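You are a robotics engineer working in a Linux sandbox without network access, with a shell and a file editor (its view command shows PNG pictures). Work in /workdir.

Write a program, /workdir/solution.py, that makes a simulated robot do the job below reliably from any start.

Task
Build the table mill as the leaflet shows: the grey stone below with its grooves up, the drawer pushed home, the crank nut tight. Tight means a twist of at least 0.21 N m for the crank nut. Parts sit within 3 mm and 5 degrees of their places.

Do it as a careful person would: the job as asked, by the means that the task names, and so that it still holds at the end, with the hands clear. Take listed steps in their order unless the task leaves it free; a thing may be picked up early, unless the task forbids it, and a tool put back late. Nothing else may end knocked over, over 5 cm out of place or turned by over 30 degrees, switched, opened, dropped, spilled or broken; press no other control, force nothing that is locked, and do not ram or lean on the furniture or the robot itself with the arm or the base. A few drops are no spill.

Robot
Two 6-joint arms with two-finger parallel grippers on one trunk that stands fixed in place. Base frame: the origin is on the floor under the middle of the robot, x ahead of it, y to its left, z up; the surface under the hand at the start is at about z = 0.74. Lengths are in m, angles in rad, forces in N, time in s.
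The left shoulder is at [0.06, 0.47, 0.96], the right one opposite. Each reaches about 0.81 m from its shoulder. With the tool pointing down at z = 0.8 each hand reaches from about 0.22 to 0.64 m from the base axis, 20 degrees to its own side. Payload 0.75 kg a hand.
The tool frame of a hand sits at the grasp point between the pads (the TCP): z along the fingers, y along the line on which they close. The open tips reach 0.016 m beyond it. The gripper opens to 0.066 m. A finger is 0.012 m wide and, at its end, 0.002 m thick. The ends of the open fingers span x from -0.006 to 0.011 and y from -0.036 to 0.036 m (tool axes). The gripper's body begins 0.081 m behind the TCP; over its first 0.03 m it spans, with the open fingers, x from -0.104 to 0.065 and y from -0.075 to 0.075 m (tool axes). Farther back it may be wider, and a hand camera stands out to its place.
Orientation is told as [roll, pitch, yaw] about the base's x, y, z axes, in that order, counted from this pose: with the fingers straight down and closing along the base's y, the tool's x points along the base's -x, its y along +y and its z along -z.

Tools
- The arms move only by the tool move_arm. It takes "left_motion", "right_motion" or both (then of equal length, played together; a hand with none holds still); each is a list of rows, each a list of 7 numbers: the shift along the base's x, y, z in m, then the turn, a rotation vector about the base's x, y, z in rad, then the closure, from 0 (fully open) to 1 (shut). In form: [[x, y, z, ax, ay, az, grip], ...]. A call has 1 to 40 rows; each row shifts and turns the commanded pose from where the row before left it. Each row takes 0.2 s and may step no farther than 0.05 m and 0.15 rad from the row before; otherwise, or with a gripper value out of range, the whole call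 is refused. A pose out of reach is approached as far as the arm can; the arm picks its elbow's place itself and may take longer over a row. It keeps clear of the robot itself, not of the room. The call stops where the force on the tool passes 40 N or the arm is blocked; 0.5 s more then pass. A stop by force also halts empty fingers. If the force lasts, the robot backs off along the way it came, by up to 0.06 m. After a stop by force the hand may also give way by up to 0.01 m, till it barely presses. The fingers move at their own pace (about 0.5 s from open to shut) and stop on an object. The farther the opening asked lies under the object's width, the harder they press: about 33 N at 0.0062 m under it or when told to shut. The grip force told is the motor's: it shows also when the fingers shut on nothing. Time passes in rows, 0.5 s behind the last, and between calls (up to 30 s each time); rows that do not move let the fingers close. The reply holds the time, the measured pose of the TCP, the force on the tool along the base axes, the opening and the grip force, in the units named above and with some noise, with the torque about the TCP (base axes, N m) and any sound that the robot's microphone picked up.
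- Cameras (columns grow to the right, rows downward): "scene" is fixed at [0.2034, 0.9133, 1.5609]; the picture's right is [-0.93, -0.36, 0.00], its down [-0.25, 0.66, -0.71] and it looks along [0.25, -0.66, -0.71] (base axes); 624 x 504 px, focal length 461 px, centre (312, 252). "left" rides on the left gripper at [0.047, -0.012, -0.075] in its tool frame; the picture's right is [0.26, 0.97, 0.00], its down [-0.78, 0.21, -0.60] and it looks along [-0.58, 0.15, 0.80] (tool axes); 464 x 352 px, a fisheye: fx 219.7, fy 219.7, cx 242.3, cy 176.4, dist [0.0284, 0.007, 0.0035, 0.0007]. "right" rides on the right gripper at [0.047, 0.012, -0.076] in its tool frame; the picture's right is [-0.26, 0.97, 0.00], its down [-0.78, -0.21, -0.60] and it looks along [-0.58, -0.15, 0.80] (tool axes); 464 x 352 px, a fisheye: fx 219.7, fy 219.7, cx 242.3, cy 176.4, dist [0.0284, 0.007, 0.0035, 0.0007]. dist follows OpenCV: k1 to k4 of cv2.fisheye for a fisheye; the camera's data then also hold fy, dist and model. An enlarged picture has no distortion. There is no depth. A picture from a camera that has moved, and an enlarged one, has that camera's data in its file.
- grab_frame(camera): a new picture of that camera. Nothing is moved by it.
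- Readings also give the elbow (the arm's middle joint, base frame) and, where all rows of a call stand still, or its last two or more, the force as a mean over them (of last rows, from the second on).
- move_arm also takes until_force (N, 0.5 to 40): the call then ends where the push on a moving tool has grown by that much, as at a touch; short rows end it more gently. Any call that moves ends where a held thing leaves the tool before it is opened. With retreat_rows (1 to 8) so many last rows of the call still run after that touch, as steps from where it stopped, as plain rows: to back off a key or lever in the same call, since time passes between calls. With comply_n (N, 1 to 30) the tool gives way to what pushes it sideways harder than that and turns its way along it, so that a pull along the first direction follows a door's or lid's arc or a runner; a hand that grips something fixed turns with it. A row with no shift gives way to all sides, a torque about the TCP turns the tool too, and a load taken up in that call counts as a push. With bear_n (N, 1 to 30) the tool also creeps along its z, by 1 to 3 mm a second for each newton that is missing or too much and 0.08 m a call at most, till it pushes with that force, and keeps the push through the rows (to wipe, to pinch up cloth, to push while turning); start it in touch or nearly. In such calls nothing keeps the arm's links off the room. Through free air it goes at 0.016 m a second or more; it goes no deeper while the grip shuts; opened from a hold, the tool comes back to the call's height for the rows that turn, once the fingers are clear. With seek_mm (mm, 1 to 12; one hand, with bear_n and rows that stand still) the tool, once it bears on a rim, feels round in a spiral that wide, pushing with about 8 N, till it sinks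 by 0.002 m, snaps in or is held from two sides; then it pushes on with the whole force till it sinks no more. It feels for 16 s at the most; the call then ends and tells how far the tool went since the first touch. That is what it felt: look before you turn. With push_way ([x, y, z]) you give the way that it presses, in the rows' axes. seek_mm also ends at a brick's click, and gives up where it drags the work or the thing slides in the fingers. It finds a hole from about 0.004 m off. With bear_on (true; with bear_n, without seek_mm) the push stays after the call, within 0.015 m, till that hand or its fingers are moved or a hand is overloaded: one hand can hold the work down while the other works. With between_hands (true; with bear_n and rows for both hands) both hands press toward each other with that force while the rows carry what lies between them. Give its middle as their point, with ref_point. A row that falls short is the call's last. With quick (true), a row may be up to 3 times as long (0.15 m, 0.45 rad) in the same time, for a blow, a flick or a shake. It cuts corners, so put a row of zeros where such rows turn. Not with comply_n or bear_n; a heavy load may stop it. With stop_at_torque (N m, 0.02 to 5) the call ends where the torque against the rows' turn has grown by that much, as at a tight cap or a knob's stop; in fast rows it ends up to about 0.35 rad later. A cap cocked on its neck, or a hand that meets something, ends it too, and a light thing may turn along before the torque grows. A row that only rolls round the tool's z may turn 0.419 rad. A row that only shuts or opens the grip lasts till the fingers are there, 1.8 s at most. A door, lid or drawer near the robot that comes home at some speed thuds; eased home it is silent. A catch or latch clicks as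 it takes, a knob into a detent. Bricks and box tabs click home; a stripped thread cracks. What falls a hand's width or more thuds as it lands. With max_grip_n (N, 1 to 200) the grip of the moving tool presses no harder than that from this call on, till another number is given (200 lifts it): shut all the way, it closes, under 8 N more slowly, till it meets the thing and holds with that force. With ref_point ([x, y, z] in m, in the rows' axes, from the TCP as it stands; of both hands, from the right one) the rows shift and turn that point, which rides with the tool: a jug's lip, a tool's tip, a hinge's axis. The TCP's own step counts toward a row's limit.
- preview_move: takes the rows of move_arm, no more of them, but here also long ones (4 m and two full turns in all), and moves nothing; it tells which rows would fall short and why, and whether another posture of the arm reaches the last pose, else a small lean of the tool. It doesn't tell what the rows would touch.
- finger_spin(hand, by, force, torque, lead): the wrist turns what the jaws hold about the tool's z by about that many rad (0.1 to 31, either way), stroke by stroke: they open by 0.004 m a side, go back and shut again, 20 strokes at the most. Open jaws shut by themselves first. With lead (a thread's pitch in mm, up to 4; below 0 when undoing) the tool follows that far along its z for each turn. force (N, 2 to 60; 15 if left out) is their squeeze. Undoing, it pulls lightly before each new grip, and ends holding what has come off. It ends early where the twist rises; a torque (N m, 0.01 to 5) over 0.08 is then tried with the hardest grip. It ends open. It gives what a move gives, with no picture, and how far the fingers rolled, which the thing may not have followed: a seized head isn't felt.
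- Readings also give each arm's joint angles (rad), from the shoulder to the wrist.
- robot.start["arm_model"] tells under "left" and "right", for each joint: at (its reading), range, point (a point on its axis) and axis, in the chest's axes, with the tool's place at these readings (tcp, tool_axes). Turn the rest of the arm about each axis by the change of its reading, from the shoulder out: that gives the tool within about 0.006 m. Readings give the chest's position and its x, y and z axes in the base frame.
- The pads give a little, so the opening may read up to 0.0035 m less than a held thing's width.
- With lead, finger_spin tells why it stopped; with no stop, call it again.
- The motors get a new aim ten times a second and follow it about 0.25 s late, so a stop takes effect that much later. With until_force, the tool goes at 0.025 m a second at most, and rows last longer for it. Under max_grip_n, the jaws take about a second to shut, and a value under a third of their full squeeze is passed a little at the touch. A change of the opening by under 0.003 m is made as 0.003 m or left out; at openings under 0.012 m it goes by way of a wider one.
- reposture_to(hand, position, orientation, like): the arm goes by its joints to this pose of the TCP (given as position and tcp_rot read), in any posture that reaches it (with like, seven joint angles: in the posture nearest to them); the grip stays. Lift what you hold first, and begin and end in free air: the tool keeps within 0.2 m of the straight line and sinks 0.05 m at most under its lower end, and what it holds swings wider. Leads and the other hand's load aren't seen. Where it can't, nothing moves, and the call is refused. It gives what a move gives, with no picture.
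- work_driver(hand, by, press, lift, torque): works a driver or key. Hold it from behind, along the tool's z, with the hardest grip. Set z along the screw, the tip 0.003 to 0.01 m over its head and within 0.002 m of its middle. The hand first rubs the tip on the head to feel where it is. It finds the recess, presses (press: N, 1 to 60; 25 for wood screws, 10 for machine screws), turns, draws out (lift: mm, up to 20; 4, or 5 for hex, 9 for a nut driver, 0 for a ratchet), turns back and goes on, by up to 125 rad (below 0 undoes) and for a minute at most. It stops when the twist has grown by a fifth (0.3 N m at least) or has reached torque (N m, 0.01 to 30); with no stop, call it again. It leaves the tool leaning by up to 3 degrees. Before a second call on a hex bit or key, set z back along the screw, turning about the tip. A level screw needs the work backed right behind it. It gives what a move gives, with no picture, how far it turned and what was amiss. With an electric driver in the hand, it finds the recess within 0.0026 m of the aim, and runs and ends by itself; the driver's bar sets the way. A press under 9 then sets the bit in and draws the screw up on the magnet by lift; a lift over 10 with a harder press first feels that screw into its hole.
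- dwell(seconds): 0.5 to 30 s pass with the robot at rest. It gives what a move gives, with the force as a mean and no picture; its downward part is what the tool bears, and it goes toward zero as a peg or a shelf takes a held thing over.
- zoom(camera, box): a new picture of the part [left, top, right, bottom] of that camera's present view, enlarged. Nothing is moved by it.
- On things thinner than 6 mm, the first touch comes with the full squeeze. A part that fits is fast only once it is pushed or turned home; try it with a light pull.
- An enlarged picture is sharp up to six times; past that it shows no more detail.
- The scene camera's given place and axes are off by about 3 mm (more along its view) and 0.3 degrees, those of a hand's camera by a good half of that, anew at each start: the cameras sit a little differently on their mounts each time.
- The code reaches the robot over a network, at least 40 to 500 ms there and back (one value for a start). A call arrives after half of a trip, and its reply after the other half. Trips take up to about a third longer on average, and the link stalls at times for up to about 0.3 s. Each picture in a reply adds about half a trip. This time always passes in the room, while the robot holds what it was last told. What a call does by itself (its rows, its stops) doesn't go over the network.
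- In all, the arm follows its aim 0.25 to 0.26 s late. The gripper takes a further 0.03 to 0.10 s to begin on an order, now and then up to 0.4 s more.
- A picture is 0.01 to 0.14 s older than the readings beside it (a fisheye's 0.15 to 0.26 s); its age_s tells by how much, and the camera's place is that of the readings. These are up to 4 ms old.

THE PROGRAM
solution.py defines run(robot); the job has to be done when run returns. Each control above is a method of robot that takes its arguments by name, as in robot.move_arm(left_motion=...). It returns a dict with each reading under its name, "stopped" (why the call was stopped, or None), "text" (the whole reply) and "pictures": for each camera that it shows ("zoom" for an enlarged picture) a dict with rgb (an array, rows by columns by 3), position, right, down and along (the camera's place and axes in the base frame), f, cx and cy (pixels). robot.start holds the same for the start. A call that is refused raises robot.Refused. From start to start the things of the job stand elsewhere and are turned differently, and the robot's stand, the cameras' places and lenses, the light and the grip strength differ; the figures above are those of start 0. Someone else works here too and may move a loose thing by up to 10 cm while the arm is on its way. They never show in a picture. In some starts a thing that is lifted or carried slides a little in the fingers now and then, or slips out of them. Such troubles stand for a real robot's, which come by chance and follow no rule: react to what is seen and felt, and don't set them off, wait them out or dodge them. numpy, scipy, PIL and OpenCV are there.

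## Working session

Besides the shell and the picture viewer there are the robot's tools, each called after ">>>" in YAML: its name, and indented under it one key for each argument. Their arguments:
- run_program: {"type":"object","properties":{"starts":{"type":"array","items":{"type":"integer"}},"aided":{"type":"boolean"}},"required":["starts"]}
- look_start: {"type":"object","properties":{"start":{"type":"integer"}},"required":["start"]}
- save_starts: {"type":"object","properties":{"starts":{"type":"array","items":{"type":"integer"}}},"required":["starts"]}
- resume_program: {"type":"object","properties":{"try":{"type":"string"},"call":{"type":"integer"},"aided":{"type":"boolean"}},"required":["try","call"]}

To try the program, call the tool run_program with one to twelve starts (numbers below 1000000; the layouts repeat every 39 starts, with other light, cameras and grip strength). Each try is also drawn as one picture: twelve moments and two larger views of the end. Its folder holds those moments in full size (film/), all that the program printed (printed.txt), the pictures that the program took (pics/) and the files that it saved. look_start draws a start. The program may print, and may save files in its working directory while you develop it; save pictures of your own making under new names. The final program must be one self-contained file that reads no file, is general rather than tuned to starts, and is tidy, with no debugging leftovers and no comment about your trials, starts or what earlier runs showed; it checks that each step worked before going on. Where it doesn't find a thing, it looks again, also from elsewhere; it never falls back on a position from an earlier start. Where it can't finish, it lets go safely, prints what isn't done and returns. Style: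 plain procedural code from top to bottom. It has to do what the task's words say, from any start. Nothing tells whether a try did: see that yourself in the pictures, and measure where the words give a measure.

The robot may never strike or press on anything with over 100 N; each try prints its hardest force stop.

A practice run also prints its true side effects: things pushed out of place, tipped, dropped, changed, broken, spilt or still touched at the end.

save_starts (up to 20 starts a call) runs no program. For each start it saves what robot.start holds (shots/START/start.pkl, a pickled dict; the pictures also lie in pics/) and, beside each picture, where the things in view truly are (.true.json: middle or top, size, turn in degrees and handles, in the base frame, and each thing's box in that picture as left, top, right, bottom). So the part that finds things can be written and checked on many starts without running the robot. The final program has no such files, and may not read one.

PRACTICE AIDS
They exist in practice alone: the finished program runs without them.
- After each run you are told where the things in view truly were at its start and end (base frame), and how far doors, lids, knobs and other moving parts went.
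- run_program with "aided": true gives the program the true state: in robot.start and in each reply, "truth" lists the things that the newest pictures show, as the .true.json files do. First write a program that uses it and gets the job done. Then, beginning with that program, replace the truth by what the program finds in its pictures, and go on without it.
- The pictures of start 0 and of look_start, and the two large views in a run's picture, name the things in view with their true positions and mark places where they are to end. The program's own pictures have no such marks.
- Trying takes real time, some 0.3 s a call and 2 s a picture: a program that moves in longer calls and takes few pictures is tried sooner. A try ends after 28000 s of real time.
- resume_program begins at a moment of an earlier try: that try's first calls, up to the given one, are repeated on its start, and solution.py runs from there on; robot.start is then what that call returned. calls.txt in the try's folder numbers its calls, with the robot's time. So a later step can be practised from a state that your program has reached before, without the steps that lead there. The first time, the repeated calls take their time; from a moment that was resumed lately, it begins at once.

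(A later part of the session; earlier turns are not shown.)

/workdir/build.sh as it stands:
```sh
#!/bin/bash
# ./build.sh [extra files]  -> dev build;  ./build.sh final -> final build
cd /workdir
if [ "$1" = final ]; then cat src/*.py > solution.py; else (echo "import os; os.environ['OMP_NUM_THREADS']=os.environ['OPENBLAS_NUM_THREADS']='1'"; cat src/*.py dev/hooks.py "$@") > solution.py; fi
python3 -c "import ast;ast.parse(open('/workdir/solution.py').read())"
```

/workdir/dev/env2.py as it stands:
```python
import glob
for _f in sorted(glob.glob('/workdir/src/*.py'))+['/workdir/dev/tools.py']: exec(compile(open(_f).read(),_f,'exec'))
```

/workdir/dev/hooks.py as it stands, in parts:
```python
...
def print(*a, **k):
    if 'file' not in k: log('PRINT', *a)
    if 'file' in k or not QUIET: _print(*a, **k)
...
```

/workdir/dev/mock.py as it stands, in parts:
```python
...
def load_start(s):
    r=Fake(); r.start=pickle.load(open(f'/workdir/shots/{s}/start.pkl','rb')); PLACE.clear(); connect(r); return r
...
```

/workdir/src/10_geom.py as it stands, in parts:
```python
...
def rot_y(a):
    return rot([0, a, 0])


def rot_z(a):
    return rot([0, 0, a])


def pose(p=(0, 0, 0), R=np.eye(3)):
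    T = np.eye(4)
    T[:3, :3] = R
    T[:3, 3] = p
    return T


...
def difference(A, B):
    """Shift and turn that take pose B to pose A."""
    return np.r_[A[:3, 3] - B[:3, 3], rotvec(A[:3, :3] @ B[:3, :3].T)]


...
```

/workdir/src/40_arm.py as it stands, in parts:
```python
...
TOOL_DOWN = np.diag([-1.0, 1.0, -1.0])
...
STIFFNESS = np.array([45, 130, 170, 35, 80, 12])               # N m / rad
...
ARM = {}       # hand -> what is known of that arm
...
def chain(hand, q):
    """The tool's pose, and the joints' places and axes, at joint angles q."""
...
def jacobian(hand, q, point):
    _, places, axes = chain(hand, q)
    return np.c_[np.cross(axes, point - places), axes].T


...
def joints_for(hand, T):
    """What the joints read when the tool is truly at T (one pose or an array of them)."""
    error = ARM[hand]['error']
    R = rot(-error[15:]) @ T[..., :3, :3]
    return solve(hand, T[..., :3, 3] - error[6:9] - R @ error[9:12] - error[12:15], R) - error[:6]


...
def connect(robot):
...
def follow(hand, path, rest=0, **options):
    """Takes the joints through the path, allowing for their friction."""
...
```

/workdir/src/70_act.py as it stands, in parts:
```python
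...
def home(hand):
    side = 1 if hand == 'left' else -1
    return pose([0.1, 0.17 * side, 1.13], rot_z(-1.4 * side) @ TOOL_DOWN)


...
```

View /workdir/tmp/a.png

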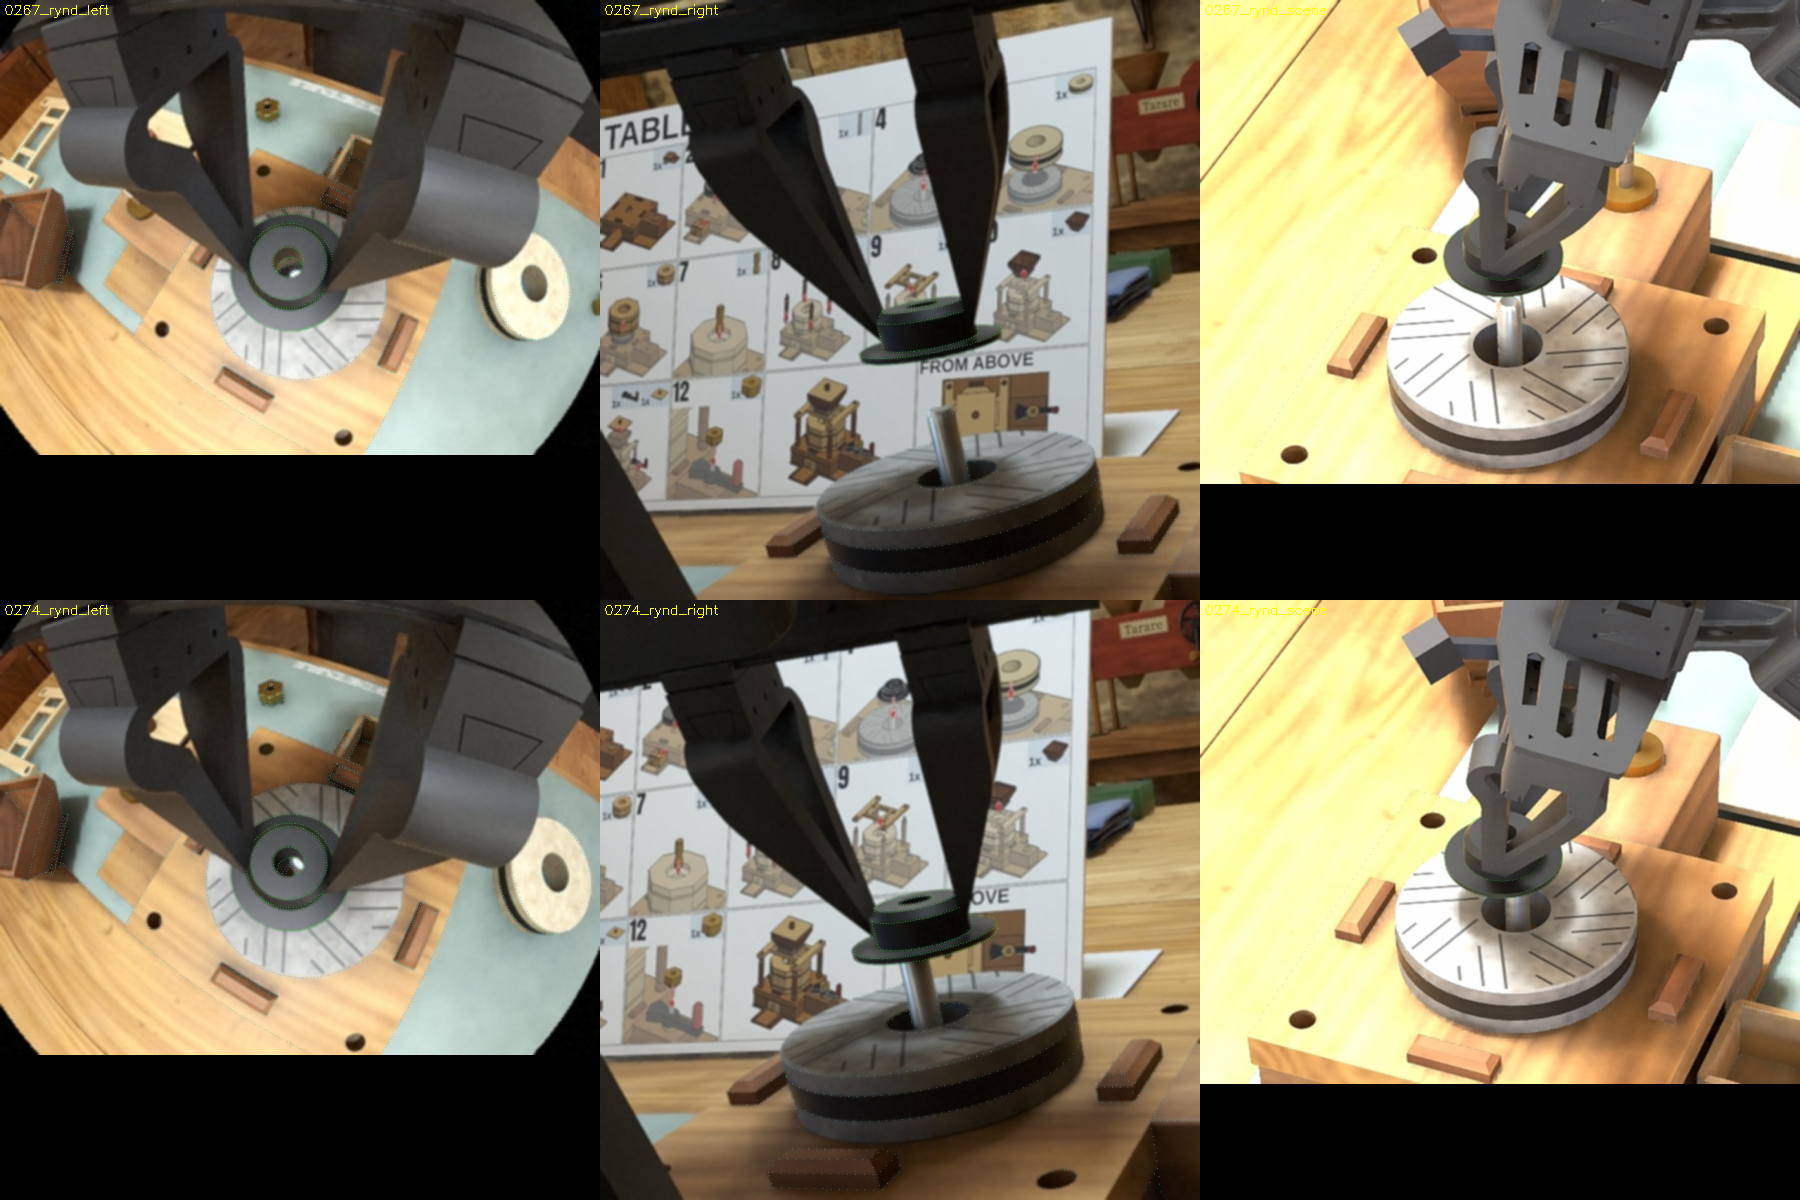

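```bash
cd /workdir && cat > tmp/j1.py <<'E'
exec(open('dev/mock.py').read())
load_start(0)
run_,part=sys.argv[1:3]
rows=[l.split() for l in open(f'runs/{run_}/joints.txt')]
np.set_printoptions(precision=1,suppress=True,linewidth=220)
sel=[(i,r) for i,r in enumerate(rows) if r[1]==part][-int(sys.argv[3]):]
q0=None
for i,r in sel:
    v=np.array(r[2:],float); q,aim,sl,w=v[:6],v[6:12],v[12:18],v[18:24]
    T=chain(r[0],q)[0]; A=chain(r[0],aim)[0]
    if q0 is None: q0=T
    print(i+1,'tool',difference(T,q0)[:3]*1e3,'aim',difference(A,q0)[:3]*1e3,'aim-q',(aim-q)*1e3,'slack',sl[:3]*1e3,'F',w[:3])
print(q)
E
export OMP_NUM_THREADS=1 OPENBLAS_NUM_THREADS=1; python3 tmp/j1.py 012_start0 rynd 22; python3 tmp/j1.py 012_start0 bed 14; python3 tmp/j1.py 012_start7 rynd 12
```

```text
151 tool [0. 0. 0.] aim [ 4.4  1.1 15.1] aim-q [  4.2 -47.9  42.3   9.8 -58.7  -8.8] slack [ 3.2 -8.   4. ] F [11.2 -8.7 -1.3]
152 tool [0.2 1.  3.5] aim [ 4.3  3.1 19.2] aim-q [  5.1 -51.8  47.3  10.5 -60.7 -11.7] slack [ 3.2 -8.   4. ] F [10.6 -8.7 -2.1]
153 tool [-1.6  2.3  1.3] aim [2.1 4.8 2.4] aim-q [  5.2 -26.3  48.4  10.8 -63.7  -8.7] slack [3.2 8.  4. ] F [ 1.5 -2.2  1.3]
154 tool [-0.6  1.8 -3.4] aim [5.7 3.2 0.1] aim-q [  6.9 -24.9  39.3   9.3 -66.3  -9.2] slack [ 3.2  8.  -4. ] F [-9.   6.2 -1.6]
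155 tool [ 0.3  1.9 -7.1] aim [5.4 4.2 6.2] aim-q [  7.2 -48.3  49.2   8.9 -66.5 -14.3] slack [ 3.2 -8.   4. ] F [10.1 -7.5 -2.3]
156 tool [  0.3   3.1 -12.3] aim [5.9 5.1 2.8] aim-q [  5.9 -49.   45.2  13.3 -63.8 -17.8] slack [ 3.2 -8.   4. ] F [12.  -8.4 -2.2]
157 tool [  0.8   3.  -11.8] aim [ 5.5 -0.1  5.3] aim-q [ -1.6 -46.6  35.2  11.2 -62.2 -17.1] slack [-3.2 -6.3 -4. ] F [ 6.3 -4.3 -3.9]
158 tool [  0.    3.3 -11.3] aim [ 5.1 -0.9  6.3] aim-q [ -3.  -45.7  32.1  11.4 -63.4 -16.7] slack [-3.2 -7.9 -4. ] F [ 0.3  1.1 -4.6]
159 tool [  0.2   1.9 -10.9] aim [ 4.8 -1.7 -2.9] aim-q [ -1.9 -25.4  25.9   9.1 -56.5 -11.7] slack [-3.2  8.  -4. ] F [-0.7  0.1 -1.2]
160 tool [ -0.5   2.1 -11.8] aim [1.7 0.3 1.8] aim-q [ -1.9 -47.9  47.5   9.4 -63.8 -13.1] slack [-3.2 -8.   4. ] F [11.5 -7.6 -1.6]
161 tool [ -2.6   3.2 -13.7] aim [0.6 0.9 1.3] aim-q [ -1.4 -45.2  38.    8.7 -57.7 -10.6] slack [-3.2 -8.   4. ] F [10.8 -8.  -1.9]
162 tool [ -1.3   2.3 -11.5] aim [ 6.6  2.2 -2.9] aim-q [  6.4 -26.3  26.   10.  -60.  -10.8] slack [ 3.2  8.  -4. ] F [-6.3  3.3 -2.5]
163 tool [ 1.4  1.9 -6.9] aim [ 8.2  2.2 -3.1] aim-q [  4.6 -22.1  34.5  13.8 -66.6 -10.8] slack [ 3.2  8.  -4. ] F [-6.9  5.1 -0.5]
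164 tool [  0.7   2.8 -10.5] aim [  4.6   2.3 -10.6] aim-q [  0.8 -17.3  37.4  12.5 -61.8 -11. ] slack [0.1 8.  4. ] F [ 1.3 -1.1  2.3]
165 tool [ -0.3   2.6 -12.8] aim [ 4.8 -0.8 -9.4] aim-q [ -2.  -18.2  28.3  12.2 -63.  -11.6] slack [-3.2  8.  -3. ] F [-6.7  5.4 -0.2]
166 tool [  0.5   1.5 -11.2] aim [ 6.4 -0.8 -4.8] aim-q [ -0.5 -23.6  29.   14.8 -62.5 -11.5] slack [-1.7  2.6 -4. ] F [-7.5  5.3 -2. ]
167 tool [  0.7   1.3 -17. ] aim [  4.1   0.7 -17.5] aim-q [ -0.3 -14.5  33.3  13.5 -55.6 -14.2] slack [-2.1  8.   4. ] F [ 1.3 -0.5  2.2]
168 tool [ -0.5   2.3 -26.7] aim [  7.1   2.8 -24.5] aim-q [  6.7 -13.4  23.1  10.8 -57.  -17.4] slack [3. 8. 4.] F [-6.1  5.3 -0.3]
169 tool [  4.4   0.7 -31.2] aim [  9.5   2.  -31.4] aim-q [  4.8 -13.4  30.9  12.3 -55.1 -18.5] slack [3. 8. 4.] F [ 0.2 -0.6  2.1]
170 tool [  5.3   0.4 -31.9] aim [  4.9   0.1 -38.4] aim-q [ -1.3  -6.9  37.8   5.2 -50.  -12.2] slack [-3.2  8.   4. ] F [ 1.  -0.3  8.1]
171 tool [  4.9   0.8 -31.6] aim [ 11.2  -2.1 -18.8] aim-q [  0.5 -33.   25.6  11.5 -57.8  -9.2] slack [-3.2  8.   4. ] F [ 0.6  0.3 -1.9]
172 tool [  5.    0.7 -31.5] aim [ 12.2   0.6 -22.3] aim-q [  5.1 -28.1  28.5  12.4 -59.4  -8.6] slack [-3.2  8.   4. ] F [ 3.1 -2.6 -1. ]
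[-0.6  0.7  1.2  0.1  1.1  2.1]
77 tool [0. 0. 0.] aim [ 9.5 -4.5  9.6] aim-q [ -1.3 -16.1   2.2  19.6 -46.  -15.8] slack [ 1.7  8.  -4. ] F [-8.7  5.8 -4.3]
78 tool [ 1.4 -1.1  2.1] aim [10.8 -4.  10.1] aim-q [  0.7 -15.4   6.5  20.6 -48.2 -16.5] slack [ 3.2  8.  -4. ] F [-9.4  6.8 -3.2]
79 tool [ 1.9 -1.4  1.8] aim [ 8.3 -1.6  6. ] aim-q [  0.9 -15.2  18.5  22.5 -46.5 -18. ] slack [3.2 8.  4. ] F [ 0.4 -1.  -0.6]
80 tool [ 1.6 -0.3  1.2] aim [ 8.  -0.7  9.3] aim-q [  0.7 -23.3  19.8  21.7 -45.4 -18.4] slack [ 3.2 -0.6  4. ] F [ 2.1 -2.  -3.1]
81 tool [-0.9  1.3 -1.9] aim [ 4.3 -3.3 12.5] aim-q [ -6.7 -35.4  20.1  21.  -46.  -18. ] slack [-3.2 -8.   4. ] F [ 6.7 -4.7 -5. ]
82 tool [-0.2  0.6  1.3] aim [ 8.7 -5.2 17.6] aim-q [ -4.7 -35.4  15.2  22.8 -57.5 -18.3] slack [-1.5 -8.  -4. ] F [-3.2  3.7 -6.1]
83 tool [ 1.4 -1.  -0.6] aim [ 9.9 -2.4 14.7] aim-q [  1.4 -36.5  20.3  23.  -51.1 -17.9] slack [ 3.2 -8.   4. ] F [ 7.2 -6.3 -5.3]
84 tool [ 1.5 -0.2 -0.9] aim [ 9.7 -0.9 15.8] aim-q [  2.3 -41.6  24.5  22.5 -51.9 -19.7] slack [ 3.2 -8.   4. ] F [ 7.3 -5.7 -5.7]
85 tool [ 0.4  1.3 -2.6] aim [ 9.4 -0.2 17.2] aim-q [  2.7 -46.   21.3  20.1 -50.8 -16. ] slack [ 3.2 -8.   4. ] F [ 9.2 -7.  -6.2]
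86 tool [ 0.9  1.  -1. ] aim [10.9 -4.2 23. ] aim-q [ -1.5 -46.8   9.2  18.9 -46.7 -17.6] slack [-0.5 -8.  -4. ] F [ 5.3 -3.8 -8.8]
87 tool [ 2.3 -0.1 -1. ] aim [ 7.6 -1.9  5. ] aim-q [ -2.1 -21.5  24.5  21.5 -53.1 -27.8] slack [-0.7  8.   4. ] F [ 2.6 -1.4 -3.1]
88 tool [ 2.9  0.8 -4.7] aim [ 9.2  0.6 -2. ] aim-q [  1.9 -10.1  14.3  19.  -42.7 -25.2] slack [3.1 8.  4. ] F [ 0.2 -0.7 -0.1]
89 tool [ 2.5  0.8 -5.6] aim [ 7.2 -1.7 -2.8] aim-q [ -3.1 -10.4  14.2  18.1 -42.1 -14.8] slack [3.1 8.  4. ] F [ 0.6 -0.2  0.1]
90 tool [ 2.2  0.7 -6. ] aim [ 7.5 -1.4 -2.8] aim-q [ -1.9 -10.1  12.2  17.9 -40.4 -11.4] slack [3.1 8.  4. ] F [-1.2  0.7 -0.7]
[-0.6  0.7  1.3  0.2  1.   1.9]
220 tool [0. 0. 0.] aim [4.6 0.4 6.4] aim-q [ 14.2 -13.3   6.1 -27.5 -20.4  11.2] slack [ 3.2  8.  -4. ] F [-12.1   6.8  -2. ]
221 tool [ 1.2  1.8 -0.1] aim [4.  2.2 7.9] aim-q [ 12.  -21.7  15.8 -25.9 -22.8   9.5] slack [3.2 1.4 2.7] F [-2.   0.6 -0.6]
222 tool [ 1.   2.2 -0.4] aim [-0.3 -1.  13.2] aim-q [  3.3 -37.1  25.8 -27.6 -23.1  11.9] slack [-3.2 -8.   4. ] F [10.7 -6.3 -1.1]
223 tool [ 0.4  2.1 -0.2] aim [ 0.1 -2.8 15.4] aim-q [  0.7 -36.9  18.6 -24.6 -24.1  11. ] slack [-3.2 -8.  -1.2] F [ 2.3 -1.8 -1.8]
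224 tool [-0.7  1.3 -0.3] aim [ 0.3 -3.9  9.8] aim-q [  2.  -22.7  11.2 -26.1 -24.5  12. ] slack [-3.2  4.5 -4. ] F [-10.4   7.6  -3.1]
225 tool [0.6 0.6 0.1] aim [ 3.  -1.5  8.4] aim-q [  7.5 -18.8   9.6 -24.7 -21.   11.2] slack [ 2.  8. -4.] F [-6.4  4.1 -1. ]
226 tool [ 2.1  0.5 -2.1] aim [ 1.3 -1.2 -1.1] aim-q [  5.5 -13.7  24.1 -26.  -25.8  15.5] slack [0.4 8.  4. ] F [ 1.4 -0.4  2. ]
227 tool [  1.3  -0.2 -10.2] aim [ 0.6 -2.4 -8.1] aim-q [  5.1 -17.8  28.2 -27.2 -31.2  17.8] slack [-0.6  8.   4. ] F [0.3 1.5 1.6]
228 tool [  1.1  -0.  -16.5] aim [  1.8  -0.7 -15. ] aim-q [  8.2 -12.4  20.4 -26.  -25.2  21. ] slack [2.3 8.  4. ] F [ 1.1 -0.8  1.6]
229 tool [  3.2  -0.4 -19.2] aim [  2.5   0.  -22.1] aim-q [  7.6  -9.4  28.9 -23.2 -28.6  19. ] slack [2.2 8.  4. ] F [ 0.2 -0.5  7.2]
230 tool [  3.6  -0.1 -19. ] aim [ 5.8 -4.3 -5. ] aim-q [  5.  -32.8  17.8 -28.  -30.   15.8] slack [2.2 8.  4. ] F [-2.5  2.  -1.1]
231 tool [  3.9  -0.6 -19.5] aim [ 4.2 -1.7 -9.4] aim-q [  7.8 -27.8  20.3 -27.8 -18.6  16.1] slack [2.2 8.  4. ] F [ 9.  -5.6  1.7]
[-0.6  0.8  1.  -0.1  1.3 -2.3]
```

```bash
cd /workdir && cat > tmp/j2.py <<'E'
exec(open('dev/mock.py').read())
load_start(0)
np.set_printoptions(precision=1,suppress=True,linewidth=220)
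rows=[l.split() for l in open(f'runs/012_start0/joints.txt')]
for i in range(148,170):
    r=rows[i]; v=np.array(r[2:],float); q,aim,sl,w=v[:6],v[6:12],v[12:18],v[18:24]
    p=np.array(rows[i-1][2:],float)
    J=jacobian(r[0],q,chain(r[0],q)[0][:3,3]); tau=-J.T@w
    print(i+1,'daim',(aim-p[6:12])[:5]*1e3,'dq',(q-p[:6])[:5]*1e3,'tau/k',(tau/STIFFNESS)[:5]*1e3,'res',((aim-q)-tau/STIFFNESS)[:5]*1e3)
E
export OMP_NUM_THREADS=1 OPENBLAS_NUM_THREADS=1; python3 tmp/j2.py; sed -n 268,272p runs/012_start0/calls.txt | cut -c1-400
```

```text
149 daim [ -1.7 -29.7  -8.1  -0.7  37.1] dq [ -0.6 -31.5  -9.5  -0.5  39.1] tau/k [  1.2 -10.1  -4.7  -0.9   3.9] res [-10.2  26.2 -21.7  15.3  -4.6]
150 daim [ -516.6   500.3 -1226.2   193.1   332.2] dq [ -521.8   539.3 -1284.2   196.2   391.7] tau/k [-20.1  -9.3 -18.7   0.1 -28.9] res [ 16.3 -13.6  50.3  11.2 -31.3]
151 daim [ 11.9 -70.9  80.7 -11.1 -79.5] dq [  3.9 -45.9  70.   -9.6 -81. ] tau/k [ 8.  -0.9 17.9 -0.6 33.3] res [ -3.8 -47.   24.4  10.4 -92. ]
152 daim [  2.7 -11.2   6.4   0.    0. ] dq [ 1.8 -7.3  1.4 -0.7  2. ] tau/k [13.6 -3.9 16.3  2.2 33.6] res [ -8.5 -47.9  31.    8.3 -94.3]
153 daim [ 0.1 25.5  7.6  0.   0. ] dq [ 0.   0.   6.5 -0.3  3. ] tau/k [13.5  5.7  5.7  4.5  5.8] res [ -8.3 -32.   42.7   6.3 -69.5]
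154 daim [  1.5  15.1 -18.2   0.    0. ] dq [-0.2 13.7 -9.1  1.5  2.6] tau/k [  1.3 -10.8 -19.    6.5 -26.8] res [  5.6 -14.1  58.3   2.8 -39.5]
155 daim [  2.2 -23.2  22.7  -1.8 -20.2] dq [  1.9   0.2  12.8  -1.4 -20. ] tau/k [ 7.5 -5.2 13.9  0.2 29.1] res [ -0.3 -43.1  35.3   8.7 -95.6]
156 daim [  0.4  -1.3  15.    5.7 -18.6] dq [  1.7  -0.6  19.    1.3 -21.3] tau/k [ 4.4 -3.5 17.6 -5.  33.8] res [  1.5 -45.5  27.6  18.3 -97.6]
157 daim [ -7.8   1.9 -10.3   0.    0. ] dq [-0.3 -0.5 -0.3  2.1 -1.6] tau/k [  1.8 -13.5   4.   -2.9  16.8] res [ -3.4 -33.1  31.2  14.1 -79. ]
158 daim [-1.7 -1.7 -0.3  0.   0. ] dq [-0.3 -2.6  2.8 -0.2  1.2] tau/k [-10.7 -19.3  -9.   -4.   -1.9] res [  7.7 -26.4  41.1  15.4 -61.5]
159 daim [-1.4 18.9 -4.2  0.   0. ] dq [-2.5 -1.4  2.   2.3 -6.9] tau/k [ 5.4 -6.4 -4.   4.  -3.4] res [ -7.3 -19.   29.9   5.1 -53.1]
160 daim [ -0.5 -19.2  17.9   0.    0. ] dq [-0.5  3.3 -3.7 -0.3  7.3] tau/k [-1.8 -0.1 18.4 -4.2 34. ] res [ -0.1 -47.8  29.1  13.6 -97.8]
161 daim [-0.3 -2.1  5.2  0.   0. ] dq [-0.8 -4.8 14.7  0.7 -6.1] tau/k [ 8.  -2.5 16.6 -0.9 31.3] res [ -9.4 -42.7  21.4   9.6 -89. ]
162 daim [  8.3  19.4 -19.9   0.    0. ] dq [ 0.5  0.5 -7.9 -1.3  2.3] tau/k [ 10.7 -13.1 -15.    8.  -16.9] res [ -4.3 -13.2  41.    2.  -43.1]
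163 daim [ 1.7  4.  -6.1  0.   0. ] dq [  3.5  -0.2 -14.6  -3.8   6.6] tau/k [ -4.8  -6.1 -14.2   2.3 -22. ] res [  9.4 -16.   48.7  11.5 -44.6]
164 daim [-3.6  7.3 10.2  0.   0. ] dq [ 0.2  2.5  7.3  1.3 -4.8] tau/k [ 2.4  9.8  6.4 -0.5  3.8] res [ -1.6 -27.1  31.   13.  -65.6]
165 daim [-4.3  2.5 -7.9  0.   0. ] dq [-1.5  3.4  1.2  0.3  1.2] tau/k [-10.6  -5.3 -13.9   2.7 -22.2] res [  8.6 -12.9  42.2   9.5 -40.8]
166 daim [ 1.7 -5.7 -4.   0.   0. ] dq [ 0.2 -0.3 -4.7 -2.6 -0.5] tau/k [ -1.  -12.6 -17.8   3.4 -23.1] res [  0.5 -11.   46.8  11.4 -39.4]
167 daim [ -0.4  10.8  22.1   1.7 -18.6] dq [ -0.6   1.7  17.8   3.  -25.5] tau/k [-2.4  9.1  5.5 -2.2  2.7] res [  2.1 -23.6  27.8  15.7 -58.3]
168 daim [ 6.9 17.5 -8.4 -2.1 -1.7] dq [-0.1 16.4  1.8  0.6 -0.3] tau/k [ -9.7  -6.8 -14.1  -0.6 -21.4] res [ 16.4  -6.6  37.2  11.4 -35.6]
169 daim [  1.8  10.1   6.9   1.1 -26.2] dq [  3.7  10.1  -0.9  -0.4 -28.1] tau/k [ 7.2  8.7  4.3 -1.7  1.2] res [ -2.4 -22.1  26.6  14.  -56.3]
170 daim [-8.2  4.5 14.9  2.3 -9.1] dq [ -2.1  -2.    8.    9.4 -14.2] tau/k [-2.4 35.3 16.9 -9.1  5.5] res [  1.1 -42.2  20.9  14.3 -55.5]
268 388.0 s move_arm
269 389.1 s move_arm
270 390.2 s move_arm
271 391.4 s move_arm
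272 391.6 s grab_frame
```

```bash
cd /workdir && cat > tmp/j2.py <<'E'
exec(open('dev/mock.py').read())
load_start(0)
np.set_printoptions(precision=1,suppress=True,linewidth=220)
rows=[l.split() for l in open(f'runs/012_start0/joints.txt')]
for i in list(range(150,170))+list(range(113,132)):
    r=rows[i]; v=np.array(r[2:],float); q,aim,sl,w=v[:6],v[6:12],v[12:18],v[18:24]
    p=np.array(rows[i-1][2:],float)
    J=jacobian(r[0],q,chain(r[0],q)[1][3]); tau=-J[:3,:3].T@w[:3]
    print(i+1,'daim',(aim-p[6:12])[:3]*1e3,'dq',(q-p[:6])[:3]*1e3,'tau/k',(tau/STIFFNESS[:3])*1e3,'res',((aim-q)[:3]-tau/STIFFNESS[:3])*1e3, 'T',(w[3:]*100).round())
E
export OMP_NUM_THREADS=1 OPENBLAS_NUM_THREADS=1; python3 tmp/j2.py
```

```text
151 daim [ 11.9 -70.9  80.7] dq [  3.9 -45.9  70. ] tau/k [  1.8 -21.3   2.3] res [  2.4 -26.6  40. ] T [7. 4. 9.]
152 daim [  2.7 -11.2   6.4] dq [ 1.8 -7.3  1.4] tau/k [  6.3 -24.4   0.6] res [ -1.2 -27.4  46.7] T [-2. -6.  4.]
153 daim [ 0.1 25.5  7.6] dq [0.  0.  6.5] tau/k [9.9 2.3 3.1] res [ -4.7 -28.6  45.3] T [ 1. 11. -7.]
154 daim [  1.5  15.1 -18.2] dq [-0.2 13.7 -9.1] tau/k [ 5.7  5.7 -6.4] res [  1.2 -30.6  45.7] T [-7.  0. -7.]
155 daim [  2.2 -23.2  22.7] dq [ 1.9  0.2 12.8] tau/k [ -1.1 -22.9   0.5] res [  8.3 -25.4  48.7] T [ 2. 10. -7.]
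156 daim [ 0.4 -1.3 15. ] dq [ 1.7 -0.6 19. ] tau/k [ -5.8 -24.1   1.8] res [ 11.7 -24.9  43.4] T [ 10.   7. -10.]
157 daim [ -7.8   1.9 -10.3] dq [-0.3 -0.5 -0.3] tau/k [ -4.1 -23.7  -3.8] res [  2.5 -22.9  39. ] T [ 8. -2. -8.]
158 daim [-1.7 -1.7 -0.3] dq [-0.3 -2.6  2.8] tau/k [-12.3 -18.1  -8.1] res [  9.3 -27.6  40.2] T [ -1.  -8. -12.]
159 daim [-1.4 18.9 -4.2] dq [-2.5 -1.4  2. ] tau/k [ 4.  -4.2 -2.3] res [ -5.9 -21.2  28.2] T [ 3. 14. -7.]
160 daim [ -0.5 -19.2  17.9] dq [-0.5  3.3 -3.7] tau/k [-10.3 -20.8   2.5] res [  8.4 -27.1  45. ] T [-9. -1. -5.]
161 daim [-0.3 -2.1  5.2] dq [-0.8 -4.8 14.7] tau/k [ -1.8 -21.5   2.1] res [  0.4 -23.7  35.9] T [ 2. 11. -9.]
162 daim [  8.3  19.4 -19.9] dq [ 0.5  0.5 -7.9] tau/k [13.6 -2.7 -7. ] res [ -7.2 -23.6  33. ] T [ -3. -10.  -1.]
163 daim [ 1.7  4.  -6.1] dq [  3.5  -0.2 -14.6] tau/k [ 0.8  7.2 -4. ] res [  3.8 -29.3  38.5] T [3. 4. 4.]
164 daim [-3.6  7.3 10.2] dq [0.2 2.5 7.3] tau/k [1.1 7.5 4.6] res [ -0.3 -24.8  32.8] T [ 4. 11. -1.]
165 daim [-4.3  2.5 -7.9] dq [-1.5  3.4  1.2] tau/k [-3.2  8.1 -3.7] res [  1.2 -26.3  32. ] T [-2.  9. 10.]
166 daim [ 1.7 -5.7 -4. ] dq [ 0.2 -0.3 -4.7] tau/k [ 3.3  1.6 -6.9] res [ -3.8 -25.2  35.9] T [ 1. -3. -3.]
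167 daim [-0.4 10.8 22.1] dq [-0.6  1.7 17.8] tau/k [-4.5  7.5  4.3] res [  4.2 -22.   29. ] T [ 2. 15. -7.]
168 daim [ 6.9 17.5 -8.4] dq [-0.1 16.4  1.8] tau/k [-6.5  6.3 -4.1] res [ 13.2 -19.7  27.2] T [ 4. 12. -8.]
169 daim [ 1.8 10.1  6.9] dq [ 3.7 10.1 -0.9] tau/k [4.2 8.  3.8] res [  0.6 -21.4  27.1] T [  9.   5. -11.]
170 daim [-8.2  4.5 14.9] dq [-2.1 -2.   8. ] tau/k [-4.2 31.9 14.2] res [  2.9 -38.8  23.6] T [ 4.  2. -7.]
114 daim [ 0.2 23.5 28.1] dq [-0.3 -0.8 28.7] tau/k [-7.2  3.5  4.6] res [ 12.5 -24.2  34.1] T [ 2. 10. -4.]
115 daim [ 0.3 13.  13.3] dq [ 3.9  7.7 13.3] tau/k [ 1.7 10.7  5.4] res [  0.  -26.1  33.3] T [ 9.  8. -7.]
116 daim [-10.    5.3  -1.8] dq [-3.5  1.2  5.2] tau/k [-4.9 12.4  4.9] res [  0.1 -23.7  26.8] T [ -1.   1. -12.]
117 daim [-0.1  2.8  2.4] dq [-2.8  6.4  0.7] tau/k [-13.9  10.1   3.5] res [ 11.8 -25.   29.9] T [ 3.  7. -6.]
118 daim [  8.9 -17.1 -12.7] dq [  3.2   0.3 -14.2] tau/k [ 9.3 -1.2 -5.9] res [ -5.7 -31.1  40.8] T [ -4. -13.   5.]
119 daim [ 1.2 18.1  9.8] dq [0.2 1.7 5.8] tau/k [0.9 9.7 3.7] res [  3.7 -25.6  35.2] T [-10.   3.   3.]
120 daim [  1.9 -20.4   5.1] dq [ 3.  -0.3  3.8] tau/k [ 9.4 -8.   5.5] res [ -5.9 -28.   34.7] T [11.  4.  7.]
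121 daim [ -8.2  -2.2 -10.2] dq [-3.1  0.8 -6.2] tau/k [ -3.9 -11.4  -7.3] res [  2.3 -27.6  43.5] T [-13.  -2.   6.]
122 daim [ 7.8 17.2 -4.1] dq [-0.2 -1.2  2. ] tau/k [ 9.1  4.  -3.4] res [ -2.7 -24.6  33.5] T [ 3. -4.  4.]
123 daim [ -2.6 -19.5  15.9] dq [ 0.9  1.  -0.4] tau/k [ 10.  -16.9   1.3] res [ -7.1 -24.2  45.1] T [-2. -5.  6.]
124 daim [-3.6 -4.1  5.4] dq [-0.3 -1.5 10. ] tau/k [  1.4 -16.8   3.4] res [ -1.8 -26.9  38.4] T [ 4. 14. -2.]
125 daim [  5.6  -1.2 -16. ] dq [ 0.8 -1.4 -2.1] tau/k [  8.7 -17.5  -0.5] res [ -4.3 -26.   28.4] T [ 2. 15.  5.]
126 daim [ 2.  -4.1 10.2] dq [ 0.2 -3.   0.1] tau/k [ 11.3 -17.    3.2] res [ -5.1 -27.6  34.8] T [-11.   0. -11.]
127 daim [-5.  22.9 11.6] dq [ 0.5 -1.7 16.2] tau/k [0.8 7.7 6.2] res [ -0.1 -27.7  27.2] T [ 5. 12. -9.]
128 daim [ -2.5  19.7 -11.8] dq [-0.4 12.9 -9.5] tau/k [ 2.  23.7  7.2] res [ -3.4 -36.9  23.9] T [23. 30. 12.]
129 daim [-0.4 11.4  4.2] dq [ 0.5 13.2 -0.9] tau/k [ 1.8 14.4  5.3] res [ -4.1 -29.4  30.9] T [13. 26. -4.]
130 daim [-1.6  5.5 14.1] dq [ 0.4  4.2 13. ] tau/k [ 6.5 25.8  9. ] res [-10.8 -39.5  28.3] T [15. 23. -4.]
131 daim [-2.6  8.1  8.9] dq [-1.1  0.5  8.6] tau/k [-12.   41.8  19.8] res [  6.2 -47.9  17.8] T [35. 21. -6.]
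132 daim [  7.4 -34.5 -17.3] dq [-0.5 -0.1  0.2] tau/k [  7.  -13.6 -15.2] res [ -4.9 -26.9  35.3] T [-11.   7.  -4.]
```

```bash
cd /workdir && cat > dev/e3.py <<'E'

def main(robot):
    connect(robot)
    h='left'; arm=ARM[h]
    follow('right', np.linspace(ARM['right']['q'], joints_for('right', home('right')), 14)[1:])
    T=pose([0.525,0.155,0.93],rot_z(-0.6)@rot_y(-0.2)@TOOL_DOWN)
    follow(h,np.linspace(arm['q'],joints_for(h,T),16)[1:],2)
    D=[]
    def step(tag,d,rest=2,n=1,**o):
        r=robot.move_arm(left_motion=[[*(np.array(d)/n).tolist(),0,0,0,0]]*n+[[0]*7]*rest,**o)
        D.append((tag,np.array(d),{k:v for k,v in r.items() if k.startswith('left') or k in('t','text')}))
    out=rot_z(-0.6)[:,0]; side=rot_z(-0.6)[:,1]
    for k in range(6): step('zero',[0,0,0])
    for k in range(20): step('down',[0,0,-.001])
    for k in range(6): step('zero',[0,0,0])
    for k in range(20): step('out',out*.0005)
    for k in range(20): step('in',-out*.0005)
    for k in range(16): step('side',side*.0005)
    for k in range(16): step('back',-side*.0005)
    for j in range(3):
        step('up',[0,0,.04],n=5)
        for k in range(5): step('down8',[0,0,-.008],n=2)
    for j in range(3):
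        step('up',[0,0,.04],n=5)
        for k in range(5): step('slow8',[0,0,-.008],n=8)
    pickle.dump(D,open('steps.pkl','wb'))
E
./build.sh dev/e3.py
```

```text
(no output)
```

>>> run_program:
  starts: [0]

```text
start 0: the program ran to its end; ended at 223 s after 142 calls; force stops 0; side effects: none; picture: runs/013_start0/film.png
truly, at the start (base frame, m): flour drawer middle [0.305, -0.043, 0.768], turned 116.0 degrees; bed stone middle [0.597, 0.356, 0.764], turned -52.0 degrees; mill spindle middle [0.35, 0.52, 0.784], turned -90.0 degrees; iron rynd middle [0.296, 0.436, 0.759], turned 98.0 degrees; runner stone middle [0.424, 0.34, 0.767], turned 158.0 degrees; stone case middle [0.54, 0.53, 0.789], turned -103.0 degrees; brass damsel middle [0.393, 0.47, 0.779], turned 149.0 degrees; turned leg middle [0.35, -0.165, 0.817], turned -90.0 degrees; turned leg middle [0.35, -0.215, 0.817], turned -90.0 degrees; turned leg middle [0.35, -0.265, 0.817], turned -90.0 degrees; turned leg middle [0.35, -0.315, 0.817], turned -90.0 degrees; hopper frame middle [0.521, -0.32, 0.758], turned 8.0 degrees; mill hopper middle [0.627, -0.109, 0.788], turned -151.0 degrees; hopper lid middle [0.455, -0.075, 0.767], turned -90.0 degrees; crank handle middle [0.292, 0.558, 0.775], turned 65.0 degrees; crank nut middle [0.36, 0.025, 0.761], turned -90.0 degrees
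truly, at the end (base frame, m): flour drawer middle [0.305, -0.043, 0.768], turned 116.0 degrees; bed stone middle [0.597, 0.356, 0.764], turned -52.0 degrees; mill spindle middle [0.35, 0.52, 0.784], turned -90.0 degrees; iron rynd middle [0.296, 0.436, 0.759], turned 98.0 degrees; runner stone middle [0.424, 0.34, 0.767], turned 158.0 degrees; stone case middle [0.54, 0.53, 0.789], turned -103.0 degrees; brass damsel middle [0.393, 0.47, 0.779], turned 149.0 degrees; turned leg middle [0.35, -0.165, 0.817], turned -90.0 degrees; turned leg middle [0.35, -0.215, 0.817], turned -90.0 degrees; turned leg middle [0.35, -0.265, 0.817], turned -90.0 degrees; turned leg middle [0.35, -0.315, 0.817], turned -90.0 degrees; hopper frame middle [0.521, -0.32, 0.758], turned 8.0 degrees; mill hopper middle [0.627, -0.109, 0.788], turned -151.0 degrees; hopper lid middle [0.455, -0.075, 0.767], turned -90.0 degrees; crank handle middle [0.292, 0.558, 0.775], turned 65.0 degrees; crank nut middle [0.36, 0.025, 0.761], turned -90.0 degrees
```

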